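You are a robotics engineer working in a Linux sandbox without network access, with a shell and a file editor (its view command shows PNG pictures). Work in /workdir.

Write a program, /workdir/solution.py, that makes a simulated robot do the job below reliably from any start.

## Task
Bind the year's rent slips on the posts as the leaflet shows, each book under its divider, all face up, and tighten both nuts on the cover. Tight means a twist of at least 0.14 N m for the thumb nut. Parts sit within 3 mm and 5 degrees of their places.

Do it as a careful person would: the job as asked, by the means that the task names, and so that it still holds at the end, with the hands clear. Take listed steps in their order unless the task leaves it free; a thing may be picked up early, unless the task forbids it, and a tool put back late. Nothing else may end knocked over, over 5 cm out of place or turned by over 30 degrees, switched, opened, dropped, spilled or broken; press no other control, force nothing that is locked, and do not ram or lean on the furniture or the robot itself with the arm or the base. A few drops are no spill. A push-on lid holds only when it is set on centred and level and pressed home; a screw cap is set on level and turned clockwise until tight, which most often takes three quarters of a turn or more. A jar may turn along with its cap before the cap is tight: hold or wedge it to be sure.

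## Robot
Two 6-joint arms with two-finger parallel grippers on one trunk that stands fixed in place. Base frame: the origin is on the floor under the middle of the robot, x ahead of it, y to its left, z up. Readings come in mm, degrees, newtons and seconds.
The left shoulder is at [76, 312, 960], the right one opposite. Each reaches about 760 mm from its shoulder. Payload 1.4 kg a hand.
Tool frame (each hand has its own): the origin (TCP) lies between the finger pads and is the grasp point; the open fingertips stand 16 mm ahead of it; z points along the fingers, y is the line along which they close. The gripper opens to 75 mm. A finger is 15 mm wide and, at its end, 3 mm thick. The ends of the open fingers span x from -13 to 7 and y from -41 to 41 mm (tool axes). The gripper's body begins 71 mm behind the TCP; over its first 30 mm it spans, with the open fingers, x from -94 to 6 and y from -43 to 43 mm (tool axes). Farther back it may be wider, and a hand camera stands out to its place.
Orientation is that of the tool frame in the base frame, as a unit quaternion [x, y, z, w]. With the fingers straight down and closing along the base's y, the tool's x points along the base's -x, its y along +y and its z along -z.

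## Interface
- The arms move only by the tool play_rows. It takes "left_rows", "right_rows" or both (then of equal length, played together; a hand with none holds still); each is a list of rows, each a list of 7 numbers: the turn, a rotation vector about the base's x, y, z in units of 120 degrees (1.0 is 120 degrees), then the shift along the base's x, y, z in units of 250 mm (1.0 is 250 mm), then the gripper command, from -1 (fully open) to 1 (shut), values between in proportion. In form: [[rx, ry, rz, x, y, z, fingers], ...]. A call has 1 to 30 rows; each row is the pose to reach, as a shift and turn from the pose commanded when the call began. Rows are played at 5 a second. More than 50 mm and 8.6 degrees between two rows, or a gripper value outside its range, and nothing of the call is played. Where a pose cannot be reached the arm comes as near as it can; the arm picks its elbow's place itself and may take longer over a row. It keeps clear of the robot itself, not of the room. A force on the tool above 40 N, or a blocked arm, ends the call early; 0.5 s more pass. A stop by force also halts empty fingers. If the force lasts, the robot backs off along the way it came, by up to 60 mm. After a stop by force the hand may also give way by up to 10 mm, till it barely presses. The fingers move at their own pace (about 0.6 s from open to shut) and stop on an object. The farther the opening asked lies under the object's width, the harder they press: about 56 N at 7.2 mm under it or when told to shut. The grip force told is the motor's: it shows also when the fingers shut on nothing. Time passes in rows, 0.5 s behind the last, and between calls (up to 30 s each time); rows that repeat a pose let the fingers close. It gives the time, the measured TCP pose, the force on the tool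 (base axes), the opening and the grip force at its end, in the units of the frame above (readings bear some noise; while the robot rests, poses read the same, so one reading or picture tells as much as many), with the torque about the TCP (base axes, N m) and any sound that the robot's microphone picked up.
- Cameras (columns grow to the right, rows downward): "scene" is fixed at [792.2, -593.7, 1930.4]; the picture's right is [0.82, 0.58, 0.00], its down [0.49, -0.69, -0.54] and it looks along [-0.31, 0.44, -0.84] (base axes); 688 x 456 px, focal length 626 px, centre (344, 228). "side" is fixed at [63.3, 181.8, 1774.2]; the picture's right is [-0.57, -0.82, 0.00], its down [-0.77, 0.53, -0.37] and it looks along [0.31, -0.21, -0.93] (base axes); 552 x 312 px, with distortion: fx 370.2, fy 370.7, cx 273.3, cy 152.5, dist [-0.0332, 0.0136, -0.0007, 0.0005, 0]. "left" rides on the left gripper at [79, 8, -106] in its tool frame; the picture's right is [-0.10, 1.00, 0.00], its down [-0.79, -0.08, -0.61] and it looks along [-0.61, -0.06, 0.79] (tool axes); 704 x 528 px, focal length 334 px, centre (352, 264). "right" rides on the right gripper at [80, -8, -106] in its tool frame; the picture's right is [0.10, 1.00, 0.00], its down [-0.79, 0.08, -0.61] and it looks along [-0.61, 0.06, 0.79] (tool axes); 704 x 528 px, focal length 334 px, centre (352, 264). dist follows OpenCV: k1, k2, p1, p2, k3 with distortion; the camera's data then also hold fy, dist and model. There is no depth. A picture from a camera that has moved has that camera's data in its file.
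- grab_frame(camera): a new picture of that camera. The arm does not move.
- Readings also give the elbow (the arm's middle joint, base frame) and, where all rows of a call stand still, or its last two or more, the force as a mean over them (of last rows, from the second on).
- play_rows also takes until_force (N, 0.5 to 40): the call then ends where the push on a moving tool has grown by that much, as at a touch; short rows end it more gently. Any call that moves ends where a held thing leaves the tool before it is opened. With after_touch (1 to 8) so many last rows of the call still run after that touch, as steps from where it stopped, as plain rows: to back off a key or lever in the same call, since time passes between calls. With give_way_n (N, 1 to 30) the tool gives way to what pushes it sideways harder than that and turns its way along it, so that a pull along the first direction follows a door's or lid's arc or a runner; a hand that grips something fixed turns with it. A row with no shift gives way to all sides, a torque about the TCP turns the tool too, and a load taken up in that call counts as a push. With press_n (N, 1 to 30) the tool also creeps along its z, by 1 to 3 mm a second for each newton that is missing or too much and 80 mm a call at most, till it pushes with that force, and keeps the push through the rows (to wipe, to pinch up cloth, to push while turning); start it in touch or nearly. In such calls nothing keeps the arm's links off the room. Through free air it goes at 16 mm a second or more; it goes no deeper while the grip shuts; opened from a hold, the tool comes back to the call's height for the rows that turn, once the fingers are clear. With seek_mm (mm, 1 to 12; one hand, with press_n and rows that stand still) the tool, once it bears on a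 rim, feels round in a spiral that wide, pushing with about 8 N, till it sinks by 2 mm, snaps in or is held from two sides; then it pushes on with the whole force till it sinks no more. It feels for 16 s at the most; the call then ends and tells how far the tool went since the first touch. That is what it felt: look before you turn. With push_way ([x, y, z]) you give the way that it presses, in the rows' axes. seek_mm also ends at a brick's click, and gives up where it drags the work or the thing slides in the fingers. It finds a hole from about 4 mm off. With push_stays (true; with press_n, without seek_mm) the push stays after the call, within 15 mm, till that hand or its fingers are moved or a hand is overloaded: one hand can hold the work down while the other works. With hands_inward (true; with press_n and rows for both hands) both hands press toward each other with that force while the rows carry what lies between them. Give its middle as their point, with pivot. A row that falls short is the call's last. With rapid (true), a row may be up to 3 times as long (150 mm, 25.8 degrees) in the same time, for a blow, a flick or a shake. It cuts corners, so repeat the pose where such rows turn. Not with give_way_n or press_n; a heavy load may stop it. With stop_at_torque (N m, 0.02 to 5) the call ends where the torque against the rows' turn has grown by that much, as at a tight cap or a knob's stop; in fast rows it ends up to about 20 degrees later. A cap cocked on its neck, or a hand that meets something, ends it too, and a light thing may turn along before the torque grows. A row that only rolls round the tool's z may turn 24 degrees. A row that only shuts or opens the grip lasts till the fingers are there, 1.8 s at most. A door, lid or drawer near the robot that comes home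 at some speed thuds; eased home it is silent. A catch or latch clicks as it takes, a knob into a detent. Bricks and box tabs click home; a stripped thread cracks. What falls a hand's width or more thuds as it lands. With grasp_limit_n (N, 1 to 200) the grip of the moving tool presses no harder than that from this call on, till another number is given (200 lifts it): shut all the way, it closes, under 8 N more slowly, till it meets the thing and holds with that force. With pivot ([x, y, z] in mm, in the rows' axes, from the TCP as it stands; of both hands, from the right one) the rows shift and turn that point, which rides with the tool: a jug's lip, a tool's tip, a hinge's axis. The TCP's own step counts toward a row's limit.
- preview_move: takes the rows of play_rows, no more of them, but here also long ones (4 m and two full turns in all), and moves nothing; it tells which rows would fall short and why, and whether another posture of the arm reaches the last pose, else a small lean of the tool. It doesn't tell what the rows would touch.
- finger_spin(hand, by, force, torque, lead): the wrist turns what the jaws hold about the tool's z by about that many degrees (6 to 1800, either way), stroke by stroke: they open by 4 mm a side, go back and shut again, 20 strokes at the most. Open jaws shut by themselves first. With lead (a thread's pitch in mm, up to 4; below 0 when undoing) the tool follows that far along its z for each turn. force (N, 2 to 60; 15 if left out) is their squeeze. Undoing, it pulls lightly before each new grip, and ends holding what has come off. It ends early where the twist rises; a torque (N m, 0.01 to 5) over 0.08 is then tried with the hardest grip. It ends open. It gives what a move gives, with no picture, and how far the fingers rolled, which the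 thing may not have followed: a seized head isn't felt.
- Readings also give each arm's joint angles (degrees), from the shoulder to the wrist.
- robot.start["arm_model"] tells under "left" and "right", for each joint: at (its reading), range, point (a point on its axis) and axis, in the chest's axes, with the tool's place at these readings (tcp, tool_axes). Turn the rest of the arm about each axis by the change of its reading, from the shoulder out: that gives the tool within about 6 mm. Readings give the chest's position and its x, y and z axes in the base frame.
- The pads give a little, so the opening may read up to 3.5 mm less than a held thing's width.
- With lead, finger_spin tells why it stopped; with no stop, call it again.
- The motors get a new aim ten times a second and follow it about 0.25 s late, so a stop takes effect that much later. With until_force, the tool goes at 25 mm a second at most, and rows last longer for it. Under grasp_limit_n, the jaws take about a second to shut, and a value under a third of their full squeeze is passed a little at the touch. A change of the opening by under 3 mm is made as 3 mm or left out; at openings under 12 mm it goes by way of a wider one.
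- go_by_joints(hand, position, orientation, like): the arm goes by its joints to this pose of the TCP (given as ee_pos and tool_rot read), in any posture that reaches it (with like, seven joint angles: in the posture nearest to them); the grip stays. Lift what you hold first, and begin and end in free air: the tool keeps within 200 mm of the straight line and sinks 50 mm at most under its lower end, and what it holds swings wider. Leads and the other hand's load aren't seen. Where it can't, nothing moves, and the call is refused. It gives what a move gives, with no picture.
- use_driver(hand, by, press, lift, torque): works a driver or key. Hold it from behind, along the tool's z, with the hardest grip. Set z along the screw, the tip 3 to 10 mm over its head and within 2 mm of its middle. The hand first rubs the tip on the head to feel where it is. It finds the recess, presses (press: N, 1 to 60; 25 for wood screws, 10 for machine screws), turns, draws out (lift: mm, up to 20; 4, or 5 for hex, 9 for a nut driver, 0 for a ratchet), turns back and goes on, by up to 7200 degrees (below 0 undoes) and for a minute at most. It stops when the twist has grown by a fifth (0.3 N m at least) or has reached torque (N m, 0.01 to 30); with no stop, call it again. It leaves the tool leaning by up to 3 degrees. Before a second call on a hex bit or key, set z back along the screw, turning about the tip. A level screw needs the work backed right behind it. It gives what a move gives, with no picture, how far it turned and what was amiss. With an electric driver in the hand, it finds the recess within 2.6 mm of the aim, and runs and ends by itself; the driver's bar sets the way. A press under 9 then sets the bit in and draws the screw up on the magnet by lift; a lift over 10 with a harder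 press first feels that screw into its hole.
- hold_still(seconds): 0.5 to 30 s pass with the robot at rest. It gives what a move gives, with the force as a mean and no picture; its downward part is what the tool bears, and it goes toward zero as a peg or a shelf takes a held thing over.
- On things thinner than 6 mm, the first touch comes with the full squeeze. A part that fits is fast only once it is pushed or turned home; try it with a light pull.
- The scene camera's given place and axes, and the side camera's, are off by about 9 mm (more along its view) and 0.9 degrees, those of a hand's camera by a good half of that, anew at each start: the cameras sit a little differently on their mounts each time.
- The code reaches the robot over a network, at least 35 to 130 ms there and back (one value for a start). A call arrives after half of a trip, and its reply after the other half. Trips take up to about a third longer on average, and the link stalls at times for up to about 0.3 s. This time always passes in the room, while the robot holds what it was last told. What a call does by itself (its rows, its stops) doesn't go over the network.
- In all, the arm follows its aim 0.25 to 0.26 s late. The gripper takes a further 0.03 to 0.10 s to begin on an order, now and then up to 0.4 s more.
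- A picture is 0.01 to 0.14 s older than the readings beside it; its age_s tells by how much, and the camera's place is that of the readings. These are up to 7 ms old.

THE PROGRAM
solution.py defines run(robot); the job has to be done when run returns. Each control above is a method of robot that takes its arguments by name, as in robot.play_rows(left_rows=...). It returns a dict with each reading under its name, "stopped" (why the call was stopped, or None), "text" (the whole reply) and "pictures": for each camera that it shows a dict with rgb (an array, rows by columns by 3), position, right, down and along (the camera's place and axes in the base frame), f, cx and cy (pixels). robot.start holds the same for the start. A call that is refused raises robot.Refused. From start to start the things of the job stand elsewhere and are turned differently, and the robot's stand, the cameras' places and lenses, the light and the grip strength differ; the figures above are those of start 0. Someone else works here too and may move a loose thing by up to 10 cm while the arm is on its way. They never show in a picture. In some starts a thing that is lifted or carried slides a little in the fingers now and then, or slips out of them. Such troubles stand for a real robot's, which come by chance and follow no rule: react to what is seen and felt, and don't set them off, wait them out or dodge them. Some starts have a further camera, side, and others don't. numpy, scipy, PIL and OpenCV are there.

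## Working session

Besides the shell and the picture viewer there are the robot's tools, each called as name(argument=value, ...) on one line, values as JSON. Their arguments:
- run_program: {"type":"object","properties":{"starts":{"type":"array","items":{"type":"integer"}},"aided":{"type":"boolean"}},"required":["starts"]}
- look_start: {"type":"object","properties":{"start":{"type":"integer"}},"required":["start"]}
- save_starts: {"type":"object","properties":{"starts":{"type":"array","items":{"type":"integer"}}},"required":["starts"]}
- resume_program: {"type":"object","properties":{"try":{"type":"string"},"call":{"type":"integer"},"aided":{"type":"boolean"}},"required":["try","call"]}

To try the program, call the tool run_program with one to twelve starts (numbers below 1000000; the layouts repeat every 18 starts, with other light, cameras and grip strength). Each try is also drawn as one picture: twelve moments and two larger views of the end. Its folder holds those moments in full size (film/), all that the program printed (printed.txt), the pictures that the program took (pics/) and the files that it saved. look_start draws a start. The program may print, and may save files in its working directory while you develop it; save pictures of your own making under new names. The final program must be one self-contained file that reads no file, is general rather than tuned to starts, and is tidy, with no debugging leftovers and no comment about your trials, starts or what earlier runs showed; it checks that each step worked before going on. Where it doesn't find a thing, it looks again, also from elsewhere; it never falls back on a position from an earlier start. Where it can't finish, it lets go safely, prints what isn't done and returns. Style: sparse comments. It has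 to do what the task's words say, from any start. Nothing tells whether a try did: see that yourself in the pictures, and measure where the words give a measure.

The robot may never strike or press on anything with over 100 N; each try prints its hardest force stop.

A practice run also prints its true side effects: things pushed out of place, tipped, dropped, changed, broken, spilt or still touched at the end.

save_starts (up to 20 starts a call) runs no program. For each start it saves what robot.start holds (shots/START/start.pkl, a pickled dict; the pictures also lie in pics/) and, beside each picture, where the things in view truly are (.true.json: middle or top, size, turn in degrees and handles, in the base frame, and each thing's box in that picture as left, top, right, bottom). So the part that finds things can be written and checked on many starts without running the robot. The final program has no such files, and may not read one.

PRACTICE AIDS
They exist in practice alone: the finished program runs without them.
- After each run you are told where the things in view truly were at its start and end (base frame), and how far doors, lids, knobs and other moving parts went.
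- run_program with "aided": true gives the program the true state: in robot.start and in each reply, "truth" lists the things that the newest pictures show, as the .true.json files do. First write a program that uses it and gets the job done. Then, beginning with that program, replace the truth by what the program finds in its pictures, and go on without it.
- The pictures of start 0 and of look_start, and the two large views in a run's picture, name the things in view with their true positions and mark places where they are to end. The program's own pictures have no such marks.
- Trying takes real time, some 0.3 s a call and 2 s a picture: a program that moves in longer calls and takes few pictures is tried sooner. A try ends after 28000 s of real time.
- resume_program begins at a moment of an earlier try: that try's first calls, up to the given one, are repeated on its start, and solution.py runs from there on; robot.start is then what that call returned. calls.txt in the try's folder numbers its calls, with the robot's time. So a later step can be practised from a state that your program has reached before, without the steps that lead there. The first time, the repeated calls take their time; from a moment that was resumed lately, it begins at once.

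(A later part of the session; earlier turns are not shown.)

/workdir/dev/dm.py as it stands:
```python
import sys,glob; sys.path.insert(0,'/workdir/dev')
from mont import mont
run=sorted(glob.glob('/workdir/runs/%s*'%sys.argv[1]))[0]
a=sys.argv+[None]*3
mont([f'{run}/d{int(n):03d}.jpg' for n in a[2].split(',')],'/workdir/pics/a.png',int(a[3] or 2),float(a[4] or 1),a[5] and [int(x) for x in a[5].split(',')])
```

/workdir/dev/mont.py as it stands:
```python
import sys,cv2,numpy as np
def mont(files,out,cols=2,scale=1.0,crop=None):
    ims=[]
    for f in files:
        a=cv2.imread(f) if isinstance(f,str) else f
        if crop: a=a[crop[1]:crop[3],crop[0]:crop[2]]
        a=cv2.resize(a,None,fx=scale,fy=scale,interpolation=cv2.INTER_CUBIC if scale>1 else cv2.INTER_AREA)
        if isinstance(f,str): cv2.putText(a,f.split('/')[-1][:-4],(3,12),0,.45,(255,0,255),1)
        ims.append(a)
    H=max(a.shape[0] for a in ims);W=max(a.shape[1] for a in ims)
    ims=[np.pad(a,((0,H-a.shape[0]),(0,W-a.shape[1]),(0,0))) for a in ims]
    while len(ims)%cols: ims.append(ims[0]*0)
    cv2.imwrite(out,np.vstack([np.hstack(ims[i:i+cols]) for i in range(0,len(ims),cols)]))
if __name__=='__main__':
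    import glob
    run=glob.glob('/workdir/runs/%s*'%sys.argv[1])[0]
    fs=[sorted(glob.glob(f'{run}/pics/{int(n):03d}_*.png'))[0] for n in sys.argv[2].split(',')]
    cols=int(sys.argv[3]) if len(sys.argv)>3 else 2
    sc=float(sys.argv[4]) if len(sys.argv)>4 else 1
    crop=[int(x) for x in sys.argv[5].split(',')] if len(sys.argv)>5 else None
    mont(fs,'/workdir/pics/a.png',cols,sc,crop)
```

```bash
cd /workdir; grep -v see runs/012_start0/printed.txt | cut -c1-110 | grep -E "right|left|placed" ; grep -c " z 5" runs/012_start0/printed.txt runs/012_start6/printed.txt; grep -A8 "cover left" runs/012_start0/printed.txt | cut -c1-150; ls runs/012_start0/d*.jpg | tail -32 | head -12; python3 dev/dm.py 012_start0 247,249 2 1
```

```text
9 yellow book left [ 0.   2.9  7.2][ 122.  -122.    10.7]
35 placed yellow book (193 0.92) [-0.9 -0.1  8. ][ 0.   0.  -0.1]
35 yellow divider left [-0.   6.2  9.9][113.4 113.4 -25.1]
59 placed yellow divider (91 0.98) [ 0.5 -0.1 11. ][ 0.   0.   0.3]
59 green book left [ 0.   4.2  7.3][ 119.3 -119.3   15.7]
83 placed green book (196 0.93) [-0.  -0.8 19. ][ 0.  0. -0.]
83 green divider right [-0.  -6.2  9.9][-113.4  113.4   25.1]
107 placed green divider (91 0.97) [-0.2  0.7 22. ][ 0.   0.  -0.4]
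107 blue book right [-0.  -6.2  8.9][-113.4  113.4   25.1]
139 placed blue book (175 0.94) [-1.1 -1.  30. ][ 0.   0.  -0.1]
139 blue divider left [ 0.   4.2  8.3][ 119.3 -119.3   15.7]
168 placed blue divider (118 1.00) [-0.5  0.2 33. ][ 0.   0.   0.2]
168 red book right [-0.  -6.2  8.9][-113.4  113.4   25.1]
191 placed red book (180 0.96) [-0.8 -1.4 41. ][ 0.  0.  0.]
191 red divider left [ 0.   4.2  8.3][ 119.3 -119.3   15.7]
221 placed red divider (119 1.00) [-0.6  0.3 44. ][ 0.   0.  -0.1]
221 cover left [ 0.   4.2  7.3][ 119.3 -119.3   15.7]
runs/012_start0/printed.txt:32
runs/012_start6/printed.txt:25
221 cover left [ 0.   4.2  7.3][ 119.3 -119.3   15.7]
  see223 n=367 sh=0.90 err=[ -6.1 -25.6  -1.9][ 3.7 -3.9 -0.2] 
  see225 n=261 sh=0.83 err=[ -6.1 -22.9  -1.8][ 2.5 -3.   0.1] 
  see227 n=204 sh=0.80 err=[ -6.6 -21.6  -1.5][ 2.4 -2.5  0.1] 
227 pick cover [ 0.   1.8 -0.3] (176 0.98)
  see230 n=84 sh=0.58 err=[ -3.9 -23.2   2.1][ 2.4 -3.8  0.1] held 0.99 [ 4.4 -0.1  6.2][ 0.3 -0.   0.4]
  see232 n=173 sh=0.86 err=[ -6.6 -22.   -0.8][ 2.1 -4.7  0.4] held 1.00 [ 4.4 -0.1  6.2][ 0.3 -0.1  0.3]
  see234 n=162 sh=0.88 err=[ -6.  -22.4  -0.1][ 2.  -4.8  0.3] held 1.00 [ 4.3 -0.1  6.2][ 0.3 -0.   0.4]
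234 z 5 [-1.4  0.9  3.6 -1.4  0.9  3.7] [ 0.1  0.1 -0. ]
runs/012_start0/d203.jpg
runs/012_start0/d205.jpg
runs/012_start0/d207.jpg
runs/012_start0/d209.jpg
runs/012_start0/d211.jpg
runs/012_start0/d214.jpg
runs/012_start0/d216.jpg
runs/012_start0/d218.jpg
runs/012_start0/d221.jpg
runs/012_start0/d223.jpg
runs/012_start0/d225.jpg
runs/012_start0/d227.jpg
```

View /workdir/pics/a.png

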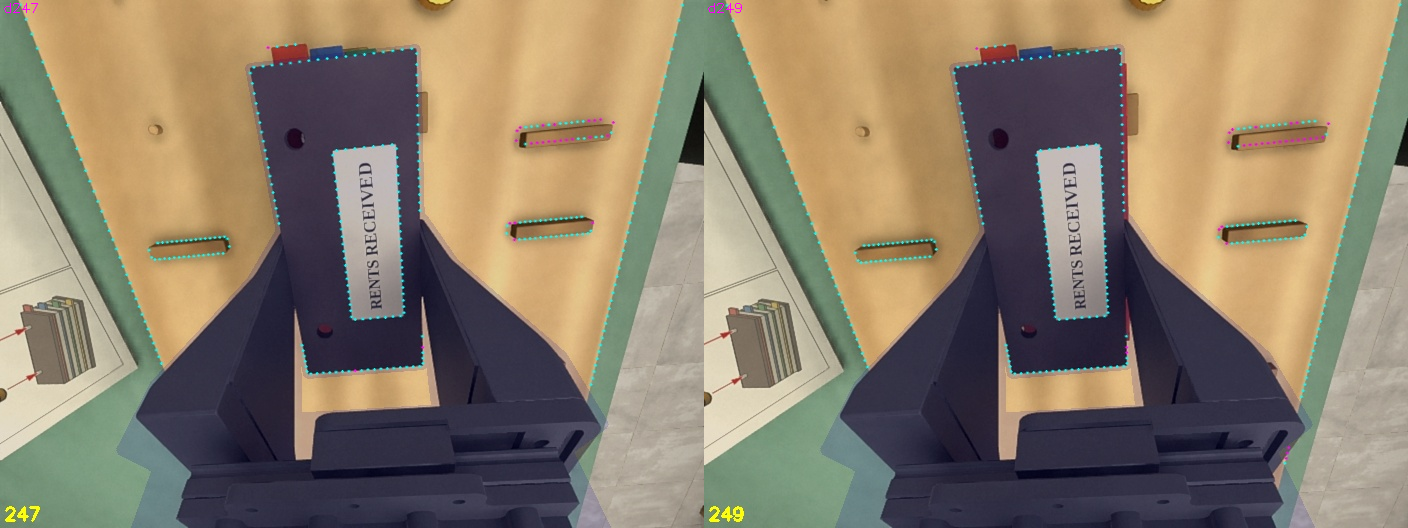

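```bash
cd /workdir; ls dev; wc -l dev/*.py; cat dev/geo.py dev/kin.py
```

```text
build.py
cls0.py
dbg.py
desk.py
dm.py
e1.py
e2.py
e3.py
e4.py
e5.py
geo.py
hand.py
kin.py
kit.py
ld.py
mont.py
mounts.pkl
parts.py
plates.py
t1.py
t10.py
t11.py
t12.py
t13.py
t2.py
t3.py
t4.py
t5.py
t6.py
t7.py
t8.py
t9.py
vis.py
vis_old.py
    7 dev/build.py
   24 dev/cls0.py
   41 dev/dbg.py
   89 dev/desk.py
    5 dev/dm.py
   30 dev/e1.py
   38 dev/e2.py
   47 dev/e3.py
   43 dev/e4.py
   14 dev/e5.py
   75 dev/geo.py
  183 dev/hand.py
   57 dev/kin.py
   21 dev/kit.py
   26 dev/ld.py
   21 dev/mont.py
   97 dev/parts.py
  148 dev/plates.py
   23 dev/t1.py
   28 dev/t10.py
    8 dev/t11.py
   28 dev/t12.py
   23 dev/t13.py
   19 dev/t2.py
   37 dev/t3.py
   14 dev/t4.py
   12 dev/t5.py
   16 dev/t6.py
   81 dev/t7.py
   20 dev/t8.py
   59 dev/t9.py
  256 dev/vis.py
  231 dev/vis_old.py
 1821 total
import time

import cv2
import numpy as np
from scipy.spatial.transform import Rotation as Rot

UP = np.array([0., 0., 1.])


def rot(v):
    return Rot.from_rotvec(np.asarray(v, float), degrees=True).as_matrix()


def rotvec(R):
    return Rot.from_matrix(R).as_rotvec(degrees=True)


def rz(a):
    return rot([0, 0, a])


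def unit(v):
    return v / np.linalg.norm(v, axis=-1, keepdims=True)


def norm(v):
    return float(np.linalg.norm(v))


def wrap(a, period=360.):
    return (a + period / 2) % period - period / 2


def angle(a, b):
    return float(np.degrees(np.arccos(np.clip(unit(a) @ unit(b), -1, 1))))


class Pose:
    """A rigid motion; millimetres and degrees throughout."""

    def __init__(self, p=(0, 0, 0), R=None):
        self.p = np.array(p, float)
        self.R = np.eye(3) if R is None else np.array(R, float)

    def __matmul__(self, o):
        return Pose(self.p + self.R @ o.p, self.R @ o.R)

    def __call__(self, pts):
        return np.asarray(pts, float) @ self.R.T + self.p

    @property
    def inv(self):
        return Pose(-self.R.T @ self.p, self.R.T)

    @property
    def yaw(self):
        return float(np.degrees(np.arctan2(self.R[1, 0] - self.R[0, 1], self.R[0, 0] + self.R[1, 1])))

    @property
    def tilt(self):
        return angle(self.R[:, 2], UP)

    def shifted(self, d):
        return Pose(self.p + d, self.R)

    def turned(self, v, about=None):
        c = self.p if about is None else np.asarray(about, float)
        R = rot(v)
        return Pose(c + R @ (self.p - c), R @ self.R)

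    def toward(self, o, s):
        return Pose(self.p + s * (o.p - self.p), rot(s * rotvec(o.R @ self.R.T)) @ self.R)

    def gap(self, o):
        return norm(o.p - self.p), norm(rotvec(o.R @ self.R.T))
from geo import *


class Chain:
    """One arm's kinematics: a turning base, three parallel joints and a two-axis wrist."""

    def __init__(self, start, hand):
        model = start['arm_model'][hand]
        used = [0, 1, 3, 4, 5, 6]
        at = np.array(model['at'])[used]
        self.limits = np.array(model['range'])[used]
        points = np.array(model['point'])[used] + start['chest position']
        axes = unit(np.array(model['axis'])[used])
        tool = Pose(np.add(model['tcp'], start['chest position']),
                    Rot.from_matrix(np.transpose(model['tool_axes'])).as_matrix())
        for j in range(5, -1, -1):
            back = Pose().turned(-at[j] * axes[j], points[j])
            points[j + 1:], axes[j + 1:], tool = back(points[j + 1:]), axes[j + 1:] @ back.R.T, back @ tool
        self.axes = axes.round()
        self.side = -self.axes[0, 2]
        self.base = points[0]
        self.shoulder = np.array([points[1, 0] - self.base[0], points[1, 2]])
        self.upper, self.fore = (points[2] - points[1])[[0, 2]], (points[3] - points[2])[[0, 2]]
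        self.link = points[4, 2] - points[3, 2]
        wrist = np.array([points[3, 0], self.base[1], points[4, 2]])
        points[4] = points[5] = wrist
        points[1:4, 1] = self.base[1]
        self.points, self.zero = points, Pose(tool.p, tool.R.round())
        self.wrist = self.zero.inv(wrist)

    def forward(self, q):
        pose = self.zero
        for j in range(5, -1, -1):
            pose = pose.turned(q[j] * self.axes[j], self.points[j])
        return pose

    def inverse(self, pose):
        """Joint angles for a pose, and by how many millimetres the arm could reach farther."""
        w = pose(self.wrist) - [*self.base[:2], 0]
        heading = np.degrees(np.arctan2(w[1], w[0]))
        R = rz(-heading) @ pose.R
        slope = np.arctan2(R[0, 2], R[2, 2]) % (2 * np.pi)
        swing = np.degrees(np.arccos(np.clip(-self.side * R[1, 2], -1, 1)))
        d = np.array([np.hypot(w[0], w[1]), w[2]]) - self.shoulder - self.link * np.array([np.sin(slope), np.cos(slope)])
        a, b, c = norm(self.upper), norm(self.fore), norm(d)
        bend = np.arccos(np.clip((c * c - a * a - b * b) / (2 * a * b), -1, 1))
        lift = np.arctan2(*d) - np.arctan2(b * np.sin(bend), a + b * np.cos(bend)) - np.arctan2(*self.upper)
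        elbow = bend - np.arctan2(*self.fore) + np.arctan2(*self.upper)
        rest = (rot([0, np.degrees(slope), 0]) @ rot(swing * self.axes[4])).T @ R @ self.zero.R.T
        roll = np.degrees(np.arctan2(rest[0, 2], rest[0, 0]))
        return np.array([-self.side * heading, *np.degrees([lift, elbow, slope - lift - elbow]), swing, roll]), a + b - c

    def slack(self, pose):
        """The least room, in degrees, that any joint has left at a pose; below zero it is out of reach."""
        q, spare = self.inverse(pose)
        room = np.minimum(q - self.limits[:, 0], self.limits[:, 1] - q)
        return min(room.min(), spare - 6.)
```

```bash
cd /workdir; cat dev/vis.py dev/parts.py
```

```text
from geo import *

WOOD = np.array([205., 165., 112.])

# hue, saturation and value ranges once the picture is balanced on the board's wood
SHADES = {
    'yellow': (39, 62, .52, 1.01, .40, 9),
    'green': (90, 160, .35, 1.01, .10, 9),
    'blue': (203, 238, .33, 1.01, .12, 9),
    'red': (-18, 14, .42, 1.01, .18, 9),
    'dark': (-61, 301, 0, .42, 0, .50),
    'wood': (22, 40, .28, .64, .30, 9),
    'paper': (-61, 301, 0, .30, .66, 9),
    'brass': (24, 62, .62, 1.01, .10, 9),
    'finger': (-61, 301, 0, .55, 0, .40),
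    'rib': (10, 42, .3, 1.01, .05, 9),
}


class View:
    """A picture, balanced on the wood, with its lens and the pose that the robot gives for it."""

    def __init__(self, pic, gain=None):
        self.given = Pose(pic['position'], Rot.from_matrix(np.c_[pic['right'], pic['down'], pic['along']]).as_matrix())
        self.f = np.array([pic['f'], pic.get('fy', pic['f'])], float)
        self.c = np.array([pic['cx'], pic['cy']], float) - .5
        self.dist = pic.get('dist')
        raw = np.asarray(pic['rgb'], np.float32)
        self.h, self.w = raw.shape[:2]
        few = np.ascontiguousarray(raw[::3, ::3])
        H, S, V = cv2.split(cv2.cvtColor(few / 255, cv2.COLOR_RGB2HSV))
        wood = (H > 25) & (H < 41) & (S > .3) & (S < .57) & (V > .35)
        if gain is None or wood.mean() > .08:
            gain = WOOD / np.median(few[wood], 0) if wood.sum() > 50 else np.ones(3)
        self.gain = gain
        self.img = raw * gain.astype(np.float32)
        H, self.S, self.V = cv2.split(cv2.cvtColor(cv2.GaussianBlur(self.img, (0, 0), .6) / 255, cv2.COLOR_RGB2HSV))
        self.H = (H + 60) % 360 - 60
        self.hidden = np.zeros((self.h, self.w), np.float32)
        self.masks = {}

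    def mask(self, shade):
        if shade not in self.masks:
            h0, h1, s0, s1, v0, v1 = SHADES[shade]
            m = (self.H > h0) & (self.H < h1) & (self.S >= s0) & (self.S < s1) & (self.V >= v0) & (self.V < v1)
            if shade == 'rib':
                m &= self.V < .82 * cv2.morphologyEx(self.V, cv2.MORPH_CLOSE, np.ones((45, 45)))
            self.masks[shade] = m.astype(np.float32)
        return self.masks[shade]

    def pixel(self, P):
        """Pixels of points given in the camera's frame."""
        x = P[..., :2] / np.maximum(P[..., 2:], 1.)
        if self.dist is not None:
            k1, k2, _, _, k3 = self.dist
            r2 = np.minimum((x * x).sum(-1, keepdims=True), 2.)
            x = x * (1 + r2 * (k1 + r2 * (k2 + r2 * k3)))
        return x * self.f + self.c

    def ray(self, uv):
        x = (np.asarray(uv, float) - self.c) / self.f
        return np.concatenate([x, np.ones_like(x[..., :1])], -1)

    def at(self, img, uv, outside=0.):
        uv = np.asarray(uv, np.float32)
        flat = uv.reshape(len(uv), -1, 2)
        got = cv2.remap(img, flat, None, cv2.INTER_LINEAR, borderValue=(outside,) * 3)
        return got.reshape(uv.shape[:-1] + img.shape[2:])

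    def free(self, uv):
        return self.at(self.hidden, uv, 1.) < .01

    def hide(self, P, margin):
        """Marks the hull of points in the camera's frame as hidden."""
        hull = cv2.convexHull(np.clip(self.pixel(P), -3000, 3000).round().astype(np.int32))
        cv2.fillConvexPoly(self.hidden, hull, 1.)
        if margin:
            cv2.polylines(self.hidden, [hull], True, 1., 2 * margin)


class Edges:
    """Points on the border of a face of one shade, with the border's direction and outward normal."""

    def __init__(self, shade, P, T, N, drop=0.):
        self.shade, self.P, self.T, self.N = shade, P, T, N
        self.drop = np.broadcast_to(drop, len(P))

    @classmethod
    def line(cls, shade, a, b, drop=0., z=0., step=3., trim=1.5):
        a, b = np.r_[a, z], np.r_[b, z]
        t, length = unit(b - a), norm(b - a)
        s = np.linspace(trim, length - trim, max(2, int(length / step)))
        return cls(shade, a + s[:, None] * t, np.tile(t, (len(s), 1)), np.tile(np.cross(t, UP), (len(s), 1)), drop)

    @classmethod
    def box(cls, shade, x0, x1, y0, y1, drop=0., z=0., step=3.):
        c = [(x0, y0), (x1, y0), (x1, y1), (x0, y1)]
        return [cls.line(shade, c[i], c[(i + 1) % 4], drop, z, step) for i in range(4)]

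    @classmethod
    def ring(cls, shade, centre, radius, n, inward=False, drop=0.):
        a = np.arange(n) * 2 * np.pi / n
        N = np.c_[np.cos(a), np.sin(a), 0 * a]
        return cls(shade, np.asarray(centre, float) + radius * N, np.cross(UP, N), -N if inward else N, drop)


class Body:
    """A thing's look: its edges, points inside its faces, and boxes that hide what lies behind it."""

    def __init__(self, edges, boxes=(), looks=()):
        self.shades = np.concatenate([[e.shade] * len(e.P) for e in edges])
        self.P, self.T, self.N, self.drop = (np.concatenate([getattr(e, k) for e in edges])
                                             for k in ('P', 'T', 'N', 'drop'))
        self.boxes, self.looks = np.array(boxes, float).reshape(-1, 2, 3), looks

    def outline(self, eye):
        """Edge points as seen from eye: a side of the face's own shade moves its edge to the bottom."""
        facing = ((eye - self.P) * self.N).sum(1) > 0
        return self.P - np.outer(self.drop * facing, UP)

    def covers(self, eye, P, margin=1.2):
        d = P - eye
        d = np.where(np.abs(d) < 1e-9, 1e-9, d)
        hit = np.zeros(len(P), bool)
        for low, high in self.boxes:
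            a, b = (low - [margin, margin, 0] - eye) / d, (high + [margin, margin, 0] - eye) / d
            near, far = np.minimum(a, b).max(1), np.maximum(a, b).min(1)
            hit |= (near < far) & (far > 0) & (near < .995)
        return hit


class Thing:
    """A body at a pose that is known to about give millimetres."""

    def __init__(self, name, body, pose=None, give=8.):
        self.name, self.body, self.pose, self.give = name, body, pose, give


class Sight:
    """The edge points of some bodies that a camera at a given pose should see."""

    def __init__(self, view, cam, bodies, poses, blockers=()):
        P = np.concatenate([pose(body.outline(pose.inv(cam.p))) for body, pose in zip(bodies, poses)])
        owner = np.concatenate([np.full(len(body.P), i) for i, body in enumerate(bodies)])
        Q = cam.inv(P)
        steep = np.concatenate([np.abs(unit(cam.p - pose(body.P)) @ pose.R[:, 2]) for body, pose in zip(bodies, poses)])
        ok = (Q[:, 2] > 20) & (steep > .25) & view.free(view.pixel(Q))
        for i, (body, pose) in enumerate([*zip(bodies, poses), *((t.body, t.pose) for t in blockers)]):
            if len(body.boxes):
                ok[ok] = ~body.covers(pose.inv(cam.p), pose.inv(P[ok])) | (owner[ok] == i)
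        self.T = np.concatenate([body.T @ pose.R.T for body, pose in zip(bodies, poses)])[ok]
        self.N = np.concatenate([body.N @ pose.R.T for body, pose in zip(bodies, poses)])[ok]
        self.shades = np.concatenate([body.shades for body in bodies])[ok]
        self.view, self.P, self.owner = view, P[ok], owner[ok]

    def search(self, cam, reach):
        """Looks across each edge for the end of its shade; gives the spots, the normals and which were found."""
        view, to_cam = self.view, cam.inv
        uv = view.pixel(to_cam(self.P))
        t = unit(view.pixel(to_cam(self.P + .2 * self.T)) - uv + 1e-9)
        n = np.c_[t[:, 1], -t[:, 0]]
        n *= np.where((n * (view.pixel(to_cam(self.P + .2 * self.N)) - uv)).sum(1) < 0, -1, 1)[:, None]
        s = np.arange(-reach - 4, reach + 4.1, .5)
        line = uv[:, None] + s[None, :, None] * n[:, None]
        member = np.zeros(line.shape[:2], np.float32)
        for shade in set(self.shades):
            k = self.shades == shade
            member[k] = view.at(view.mask(shade), line[k])
        run = np.cumsum(member, 1)
        i = np.arange(8, len(s) - 8)
        step = (2 * run[:, i] - run[:, i - 6] - run[:, i + 6]) / 6 - member[:, i] / 6
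        if reach <= 3:
            step = np.maximum(step, .6 * (run[:, i - 2] - run[:, i - 6]) / 4 * (np.abs(s[i]) < .1))
        step = step * (view.at(view.hidden, line[:, i], 1.) < .01)
        best = (step - .25 * np.abs(s[i]) / reach).argmax(1)
        rows = np.arange(len(uv))
        found = step[rows, best] > .5
        colour = sum(view.at(view.img, line + k * t[:, None]) for k in (-1, 0, 1)) / 3
        slope = np.zeros(line.shape[:2])
        slope[:, 1:-1] = np.linalg.norm(colour[:, 2:] - colour[:, :-2], axis=2)
        near = i[best][:, None] + np.arange(-3, 4)
        peak = near[rows, (slope[rows[:, None], near] * np.array([.6, .8, .95, 1, .95, .8, .6])).argmax(1)]
        near = peak[:, None] + np.arange(-2, 3)
        w = slope[rows[:, None], near]
        w = np.maximum(w - .5 * w.max(1, keepdims=True), 0) + 1e-6
        spot = uv + n * ((w * s[near]).sum(1) / w.sum(1))[:, None]
        return spot, n, found & (slope[rows, peak] > 6)


class Fit:
    """Fits a camera and things to the edges in a picture.

    spread, and each row of give, tell how far the camera and that thing may be off along and about x, y, z.
    """

    def __init__(self, view, cam, things, give=0., spread=0., blockers=(), reaches=(14, 7, 3, 2)):
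        lever = Pose([0, 0, 150.])
        first = [t.pose for t in things] + [cam @ lever]
        sigma = np.zeros((len(first), 6))
        sigma[:-1], sigma[-1] = give, spread
        x = np.zeros_like(sigma)
        poses, self.cam, doubt = first, cam, sigma
        self.good, self.owner, self.points = np.zeros(0, bool), np.zeros(0, int), np.zeros((0, 3))
        for reach in reaches:
            sight = Sight(view, self.cam, [t.body for t in things], poses[:-1], blockers)
            if len(sight.P) < 8:
                break
            spot, n, found = sight.search(self.cam, reach)
            own, rows = sight.owner, np.arange(len(spot))
            origin, turn = np.array([p.p for p in poses]), np.array([p.R for p in poses])
            local = np.einsum('nji,nj->ni', turn[own], sight.P - origin[own])
            for scale in [*np.geomspace(reach + 1, max(reach / 2.5, 1.), 4), None]:
                origin, turn = np.array([p.p for p in poses]), np.array([p.R for p in poses])
                P = origin[own] + np.einsum('nij,nj->ni', turn[own], local)
                Q = self.cam.inv(P)
                miss = ((view.pixel(Q) - spot) * n).sum(1)
                if scale is None:
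                    break
                nf = n * view.f / Q[:, 2:]
                pull = np.c_[nf, -(nf * Q[:, :2]).sum(1) / Q[:, 2]] @ self.cam.R.T
                J = np.zeros((len(P), *sigma.shape))
                J[rows, own] = np.c_[pull, np.radians(np.cross(P - origin[own], pull))]
                J[:, -1] = -np.c_[pull, np.radians(np.cross(P - origin[-1], pull))]
                J = (J * sigma).reshape(len(P), -1)
                w = found * np.maximum(1 - (miss / scale) ** 2, 0) ** 2 / (.5 * scale) ** 2
                cover = np.linalg.inv(J.T @ (J * w[:, None]) + np.eye(x.size))
                x -= (cover @ (J.T @ (w * miss) + x.ravel())).reshape(x.shape)
                poses = [p.turned(d[3:]).shifted(d[:3]) for p, d in zip(first, x * sigma)]
                self.cam = poses[-1] @ lever.inv
            doubt = np.sqrt(np.diag(cover)).reshape(x.shape) * sigma
            self.good, self.owner, self.points = found & (np.abs(miss) < 1.), own, P
        self.things, self.poses, self.doubts = things, dict(zip(things, poses)), dict(zip(things, doubt))
        self.doubt = doubt[-1]
        self.count = int(self.good.sum())
        self.share = self.count / max(len(self.good), 1)

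    def support(self, thing):
        """How many of a thing's edge points were found, and what share of those in sight that is."""
        hits = self.good[self.owner == self.things.index(thing)]
        return int(hits.sum()), hits.sum() / max(len(hits), 1)


def sweep(view, cam, things, span):
    """Pans and tilts the camera by up to span degrees to where the things' faces best match their shades."""
    grid = np.arange(-span, span + .1, .75)
    turns = np.array([(a, b, 0) for a in grid for b in grid])
    Rs = Rot.from_rotvec(turns, degrees=True).as_matrix()
    score = np.zeros(len(turns))
    for thing in things:
        for shade, P, weight in thing.body.looks:
            Q = cam.inv(thing.pose(P))
            Q = Q[Q[:, 2] > 20]
            if len(Q):
                uv = view.pixel(Q @ Rs)
                score += weight * ((view.at(view.mask(shade), uv) - .5) * view.free(uv)).sum(1) / len(P)
    return Pose(cam.p, cam.R @ Rs[(score - .0003 * (turns ** 2).sum(1)).argmax()])
from vis import *

BOARD_Z, RAISE, BASE_THICK, POST_TOP = 745., 8., 6., 65.
HALF = np.array([27., 63.])
HOLES = np.array([[16., -40, 0], [16., 40, 0]])
THICK = {'book': 8., 'divider': 3., 'cover': 5.}
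COLOURS = ('yellow', 'green', 'blue', 'red')
LABELS = {'book': (-22.3, 4.3, -55.6, 55.6), 'cover': (-19.3, 3.3, -35., 35.)}


def grid(x0, x1, y0, y1, step=6.):
    xs, ys = (np.linspace(a, b, max(2, int((b - a) / step) + 1)) for a, b in ((x0, x1), (y0, y1)))
    return np.array([(x, y, 0) for x in xs for y in ys])


def fence(x, y):
    return np.concatenate([e.P for e in Edges.box(None, -x, x, -y, y, step=8.)])


def cutout(shade, x0, x1, y0, y1):
    return [Edges(shade, e.P, e.T, -e.N) for e in Edges.box(shade, x0, x1, y0, y1, z=.35)]


class Plate(Thing):
    """A book, a divider or the cover; its frame lies in the middle of its top, the holes toward +x."""

    def __init__(self, kind, shade):
        self.kind, self.shade, self.thick = kind, shade, THICK[kind]
        x, y = HALF
        edges = Edges.box(shade, -x, x, -y, y, self.thick)
        face = grid(3 - x, x - 3, 3 - y, y - 3)
        looks = [('wood', fence(x + 12, y + 16), .25), (shade, fence(x + 6, y + 6), -.15)]
        if kind == 'divider':
            a, end = -x + x / 2 * COLOURS.index(shade), edges[0]
            beside = (end.P[:, 0] < a - 1.5) | (end.P[:, 0] > a + x / 2 + 1.5)
            edges[0] = Edges(shade, end.P[beside], end.T[beside], end.N[beside], self.thick)
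            edges.append(Edges.line(shade, (a, -y - 10), (a + x / 2, -y - 10), self.thick))
            looks += [(shade, face, .85), ('paper', face, -.3), (shade, grid(a + 4, a + 10, -y - 7, -y - 3), .05)]
        else:
            x0, x1, y0, y1 = LABELS[kind]
            label = grid(x0 + 2, x1 - 2, y0 + 2, y1 - 2)
            rest = face[(face[:, 0] > x1 + 2) | (np.abs(face[:, 1]) > y1 + 4)]
            looks += [(shade, rest, .55), ('paper', label, .35), (shade, label, -.2)]
            edges += cutout(shade, *LABELS[kind])
        if kind == 'book':
            for i in (0, 2, 3):
                edges[i].drop = 0 * edges[i].drop
        ends = (-y - 10 * (kind == 'divider'), y)
        self.corners = np.array([(a, b, c) for a in (-x, x) for b in ends for c in (0, -self.thick)])
        body = Body(edges, [[(-x, -y, -self.thick), (x, y, 0)]], looks)
        super().__init__(kind if kind == 'cover' else f'{shade} {kind}', body)


def binder_body():
    edges = Edges.box('dark', -29, 29, -65, 65, BASE_THICK) + cutout('dark', 8.7, 23, -55, 55)
    looks = [('dark', grid(-26, 5, -62, 62), .65), ('paper', grid(-20, 0, -30, 30), -.5),
             ('wood', fence(50, 86), .25), ('wood', grid(-26, 26, -62, 62), -.4), ('wood', fence(35, 71), .1)]
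    return Body(edges, [[(-29, -65, -BASE_THICK), (29, 65, 0)]], looks)


def board_body():
    return Body([Edges.line('wood', (160, -320), (160, 320), 15, step=6),
                 Edges.line('wood', (-160, 320), (-160, -320), 15, step=6)])


def rest_body():
    return Body([e for y in (-53, 53) for e in Edges.box('rib', -23, 23, y - 4, y + 4, RAISE)])


class Plan:
    """A picture laid flat on a level plane."""
    CORNER, STEP, SIZE = np.array([120., -620.]), 3., (230, 400)

    def __init__(self, view, cam, z):
        i, j = np.indices(self.SIZE)
        Q = cam.inv(np.dstack([self.CORNER[0] + self.STEP * i, self.CORNER[1] + self.STEP * j, z + 0 * i]))
        self.view, self.z = view, z
        self.uv = np.where(Q[..., 2:] > 20, view.pixel(Q), -9.)

    def mask(self, shade):
        return self.view.at(self.view.mask(shade) * (1 - self.view.hidden), self.uv)

    def best(self, body, yaws):
        """The pose at which a body's looks match best, and how well (about 1 at best)."""
        masks = {shade: self.mask(shade) for shade, _, _ in body.looks}
        top, half = (-np.inf, None), 36
        for yaw in yaws:
            kernels = {shade: np.zeros((2 * half + 1,) * 2, np.float32) for shade in masks}
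            for shade, P, weight in body.looks:
                i, j, _ = (P @ rz(yaw).T / self.STEP + half).round().astype(int).T
                np.add.at(kernels[shade], (i, j), weight / len(P))
            score = sum(cv2.filter2D(masks[s], -1, kernels[s], borderType=cv2.BORDER_CONSTANT) for s in masks)
            score = cv2.GaussianBlur(score, (0, 0), .8)
            if score.max() > top[0]:
                spot = self.CORNER + self.STEP * np.array(np.unravel_index(score.argmax(), score.shape))
                top = float(score.max()), Pose([*spot, self.z], rz(yaw))
        return top
```

```bash
cd /workdir; cat dev/hand.py dev/desk.py
```

```text
from kin import *
from parts import *

DOWN = np.diag([-1., 1., -1.])
OPEN = 75.
FRICTION = np.array([.3, .9, .5, .35, .42, .33])
SHAKE = np.array([-.72, -1.54, -.83, -.72, .72, .72])
TIPS = np.array([(-5.05, 0, 14.5), (5.64, 0, 16)])
FINGER = np.array([(-46.7, .36, -41.9), (-19.4, .15, -1.6), (-5.05, 0, 14.5), (5.64, .74, 16), (6.43, 2.66, 16),
                   (6.95, 7.72, -14), (7, 10.94, -21), (7.3, 23.6, -52)])
FINGER_HULLS = ([(7, 0, 16), (7, 3, 16), (-5, 0, 14.5), (7.5, 0, -16), (7.5, 8, -16), (-30, 0, -16)],
                [(7.5, 0, -16), (7.5, 8, -16), (-30, 0, -16), (7.5, 24, -54), (7.5, 24, -70), (6, 0, -70), (-70, 0, -70)])
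PALM = [(6, -42, -64), (6, 42, -64), (-10, -50, -100), (-10, 50, -100)]


def facing(yaw, pitch=0.):
    return rz(yaw) @ DOWN @ rot([0, pitch, 0])


def fingers_body(gap):
    P, T, N = [], [], []
    for side in (-1, 1):
        line = (FINGER + [0, gap / 2, 0]) * [1, side, 1]
        for i, n in ((0, 10), (1, 8), (3, 2), (4, 12), (6, 10)):
            P += [line[i] + s * (line[i + 1] - line[i]) for s in (np.arange(n) + .5) / n]
            T += [unit(line[i + 1] - line[i])] * n
            N += [[.7, 0, .7] if i == 3 else [0, side * np.sign(i - 3), 0]] * n
    return Body([Edges('finger', np.array(P), np.array(T), np.array(N, float))])


class Hand:
    """An arm with its gripper and camera. Poses are true ones: the readings, corrected by the latest look."""

    def __init__(self, robot, name):
        self.robot, self.name, self.chain = robot, name, Chain(robot.start, name)
        self.note(robot.start)
        self.aim, self.opening, self.error = self.read, OPEN, Pose()
        self.mount = self.nominal = self.read.inv @ View(robot.start['pictures'][name]).given
        self.calibrated, self.load, self.held = False, None, None

    def note(self, reply):
        self.read = Pose(reply[self.name + '_ee_pos'], Rot.from_quat(reply[self.name + '_tool_rot']).as_matrix())
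        self.gap, self.reply = reply[self.name + '_finger_gap'], reply

    def true(self, read):
        return Pose(read.p + self.error.p, self.error.R @ read.R)

    def as_read(self, pose):
        return Pose(pose.p - self.error.p, self.error.R.T @ pose.R)

    @property
    def pose(self):
        return self.true(self.read)

    @property
    def camera(self):
        return self.pose @ self.mount

    @property
    def q(self):
        return self.chain.inverse(self.read)[0]

    def joints(self, pose):
        return self.chain.inverse(self.as_read(pose))[0]

    def at(self, q):
        return self.true(self.chain.forward(q))

    def slack(self, pose):
        return self.chain.slack(self.as_read(pose))

    def within_reach(self, pose, margin=3.):
        """The pose, drawn toward the arm's foot as far as needed."""
        inward = unit(np.r_[self.chain.base[:2] - pose.p[:2], 0])
        tries = [pose.shifted(d * inward) for d in range(0, 200, 4)]
        return next((p for p in tries if self.slack(p) >= margin), pose)

    def play(self, aims, **options):
        """Plays commanded poses; tells whether all of them were played."""
        command = float(np.clip(1 - 2 * self.opening / OPEN, -1, 1))
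        for i in range(0, len(aims), 30):
            rows = [[*map(float, rotvec(a.R @ self.aim.R.T) / 120), *map(float, (a.p - self.aim.p) / 250), command]
                    for a in aims[i:i + 30]]
            self.note(self.robot.play_rows(**{self.name + '_rows': rows}, **options))
            if self.reply['stopped'] or 'out of reach' in self.reply['text']:
                print('   STOP', self.reply['stopped'], self.reply['text'][:300])
                self.aim = self.read
                return False
            self.aim = aims[i:i + 30][-1]
        return True

    def run(self, qs, **options):
        """Plays commanded joint angles, with rows put in between where a step is too long."""
        aims, last = [], self.aim
        for q in qs:
            q = np.clip(q, self.chain.limits[:, 0] + .3, self.chain.limits[:, 1] - .3)
            pose = self.chain.forward(q)
            far, turn = last.gap(pose)
            n = int(max(far / 46, turn / 8)) + 1
            aims += [last.toward(pose, (i + 1) / n) for i in range(n)]
            last = pose
        return self.play(aims, **options)

    def follow(self, qs, **options):
        """Moves through joint angles, leading each joint by its friction."""
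        last, aims = self.q, []
        lead = np.clip(self.chain.inverse(self.aim)[0] - last, -FRICTION, FRICTION)
        for q in qs:
            lead = np.clip(lead + 5 * (q - last), -FRICTION, FRICTION)
            aims.append(q + lead)
            last = q
        return self.run(aims, **options)

    def glide(self, *goals, step=20., **options):
        """Moves in straight lines, easing into the last goal."""
        poses, last = [], self.pose
        for goal in goals:
            far, turn = last.gap(goal)
            n = int(max(far / step, turn / 6)) + 1
            poses += [last.toward(goal, (i + 1) / n) for i in range(n)]
            last = goal
        poses[-1:] = [(poses[-2] if len(poses) > 1 else self.pose).toward(last, s) for s in (.6, .9, 1.)]
        return self.follow([self.joints(p) for p in poses], **options)

    def travel(self, goal, floor):
        """Goes by joints, with the fingers above the height floor on the way."""
        qs = [self.q]
        for pose in (self.pose, goal):
            if pose.p[2] < floor - 5:
                qs.append(self.joints(self.within_reach(Pose([*pose.p[:2], floor], pose.R))))
        qs.append(self.joints(goal))
        path = []
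        for a, b in zip(qs, qs[1:]):
            dense = np.linspace(a, b, 9)
            poses = [self.chain.forward(q) for q in dense]
            far, turn = 8 * np.max([p.gap(o) for p, o in zip(poses, poses[1:])], 0)
            path += list(np.linspace(a, b, int(max(far / 36, turn / 7)) + 2)[1:])
        before = path[-2] if len(path) > 1 else qs[0]
        return self.follow(path[:-1] + [before + s * (path[-1] - before) for s in (.6, .9, 1.)])

    def settle(self, q, joints=range(6), rows=10):
        """Brings some joints to these angles with a fading to and fro that works them free of their friction."""
        used = np.isin(range(6), joints)
        centre = np.where(used, q, self.chain.inverse(self.aim)[0])
        done = self.run([centre + used * SHAKE * a * (-1) ** i for i, a in enumerate(np.linspace(1, 0, rows))])
        if done:
            self.aim = self.chain.forward(centre + .6 * used * np.clip(self.q - centre, -1, 1))
        return done

    def grip(self, opening, **options):
        self.opening = opening
        self.play([self.aim] * 2, **options)
        return self.gap

    def look(self):
        """A picture from the hand's camera, with the gripper marked as hidden."""
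        view = View(self.robot.grab_frame(camera=self.name)['pictures'][self.name], getattr(self, 'gain', None))
        self.gain, self.read = view.gain, view.given @ self.nominal.inv
        if not self.calibrated and self.gap > 60:
            self.calibrate(view)
        margin, to_cam = 4 if self.calibrated else 30, self.mount.inv
        for side in (-1, 1):
            for hull in FINGER_HULLS:
                view.hide(to_cam((np.array(hull) + [0, self.gap / 2, 0]) * [1, side, 1]), margin)
        view.hide(to_cam(PALM), margin)
        return view

    def calibrate(self, view):
        """Finds how the camera really sits on the hand from the outline of the fingers."""
        body, dark = fingers_body(self.gap), view.mask('finger')
        g = np.arange(-13.5, 13.6, 1.5)
        shifts = np.array([(x, y, z) for x in g for y in g for z in g[::2]])
        score = -.02 * (shifts ** 2).sum(1)
        for P, weight in ((body.P - 1.5 * body.N, 1), (body.P + 2.5 * body.N, -1)):
            score += weight * view.at(dark, view.pixel(self.nominal.inv(P) - shifts[:, None])).sum(1)
        cam = Pose(self.nominal(shifts[score.argmax()]), self.nominal.R)
        fit = Fit(view, cam, [Thing('fingers', body, Pose())], spread=(4, 4, 4, .3, .3, .3), reaches=(8, 5, 3, 2))
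        if fit.share > .6:
            self.mount, self.calibrated = fit.cam, True

    def correct(self, cam):
        tool = cam @ self.mount.inv
        self.error = Pose(tool.p - self.read.p, tool.R @ self.read.R.T)
from hand import *

FLAT = np.array([1., 1., 0, 0, 0, .4])
CLEAR = BOARD_Z + POST_TOP + 42


class Unfinished(Exception):
    pass


class Desk:
    """What is known of the board and the things on it, kept up to date from the pictures."""

    def __init__(self, robot):
        self.robot = robot
        self.hands = [Hand(robot, name) for name in ('left', 'right')]
        self.plates = [Plate(kind, c) for c in COLOURS for kind in ('book', 'divider')] + [Plate('cover', 'dark')]
        self.binder, self.board = Thing('binder', binder_body()), Thing('board', board_body())
        self.rests, self.stack, self.working = [], [], None

    @property
    def marks(self):
        unseen = [h.load for h in self.hands] + self.stack[:-1]
        return [t for t in (self.binder, self.board, *self.plates, *self.rests) if t.pose is not None and t not in unseen]

    def use(self, hand):
        """Moves the other hand out of the way."""
        if self.working not in (None, hand):
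            self.park(self.working)
        self.working = hand

    def park(self, hand):
        hand.opening = OPEN
        hand.travel(hand.true(Pose([260, np.sign(hand.chain.base[1]) * 460, 950], DOWN)), CLEAR + 20)

    def overview(self, pic):
        """Finds what is still missing in a fixed camera's picture."""
        view = View(pic)
        plan = Plan(view, view.given, BOARD_Z + 12)
        missing = [t for t in (self.binder, *self.plates) if t.pose is None]
        for thing in missing:
            score, pose = plan.best(thing.body, range(-8, 9, 4))
            if score > .7:
                thing.pose = pose
                pose.p[2] = BOARD_Z + (BASE_THICK if thing is self.binder else RAISE + thing.thick)
        if self.binder.pose is not None and self.board.pose is None:
            self.board.pose = self.binder.pose @ Pose([-8, 0, -BASE_THICK])
        marks = self.marks
        fit = Fit(view, view.given, marks, 8 * FLAT, (9, 9, 9, .9, .9, .9), reaches=(5, 3, 2))
        for thing in marks:
            thing.pose = fit.poses[thing]
        self.binder.give = 0.

    def weigh_load(self, hand, view):
        """Finds how the load sits in the hand, and hides it in the view."""
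        load = Thing('load', hand.load.body, hand.pose @ hand.held)
        fits = []
        for reaches in ((3, 2, 2), (7, 3, 2), (24, 12, 6, 3, 2)):
            if not fits or fits[-1].share < .9:
                fits.append(Fit(view, hand.camera, [load], (3, 3, 3, 5, 5, 3), reaches=reaches))
        fit = self.inhand = max(fits, key=lambda f: f.count)
        hand.held = hand.pose.inv @ fit.poses[load]
        view.hide((hand.mount.inv @ hand.held)(hand.load.corners), 4)
        return fit.share > .6

    def observe(self, hand, loose=(), span=0):
        """Looks with a hand's camera: finds how its load sits, where the hand truly is, and where loose things lie."""
        view = self.view = hand.look()
        self.inhand = None
        if hand.load is not None:
            self.weigh_load(hand, view)
        marks = self.marks
        gives = [FLAT * (max(t.give, 6.) if t in loose else t.give) for t in marks]
        for span in (span, 12):
            cam = sweep(view, hand.camera, marks, span) if span else hand.camera
            spread = (25, 25, 10, 5, 5, 4) if span else (5, 5, 5, 1.5, 1.5, 1.5)
            reaches = (24, 14, 7, 3, 2) if span else (12, 6, 3, 2)
            fit = self.fit = Fit(view, cam, marks, gives, spread, self.stack[:-1], reaches)
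            if fit.count > 40 and fit.share > .5:
                break
        else:
            return None
        hand.correct(fit.cam)
        for thing in marks:
            count, share = fit.support(thing)
            give = (fit.doubts[thing][[0, 1, 5]] / FLAT[[0, 1, 5]]).max() + .0012 * norm(thing.pose.p - fit.cam.p)
            if count > 15 and share > .5 and (thing in loose or give < .8 * thing.give or thing is self.board and thing.give > 1):
                thing.pose, thing.give = fit.poses[thing], min(give, 1.) if thing is self.board else give
        return fit
```

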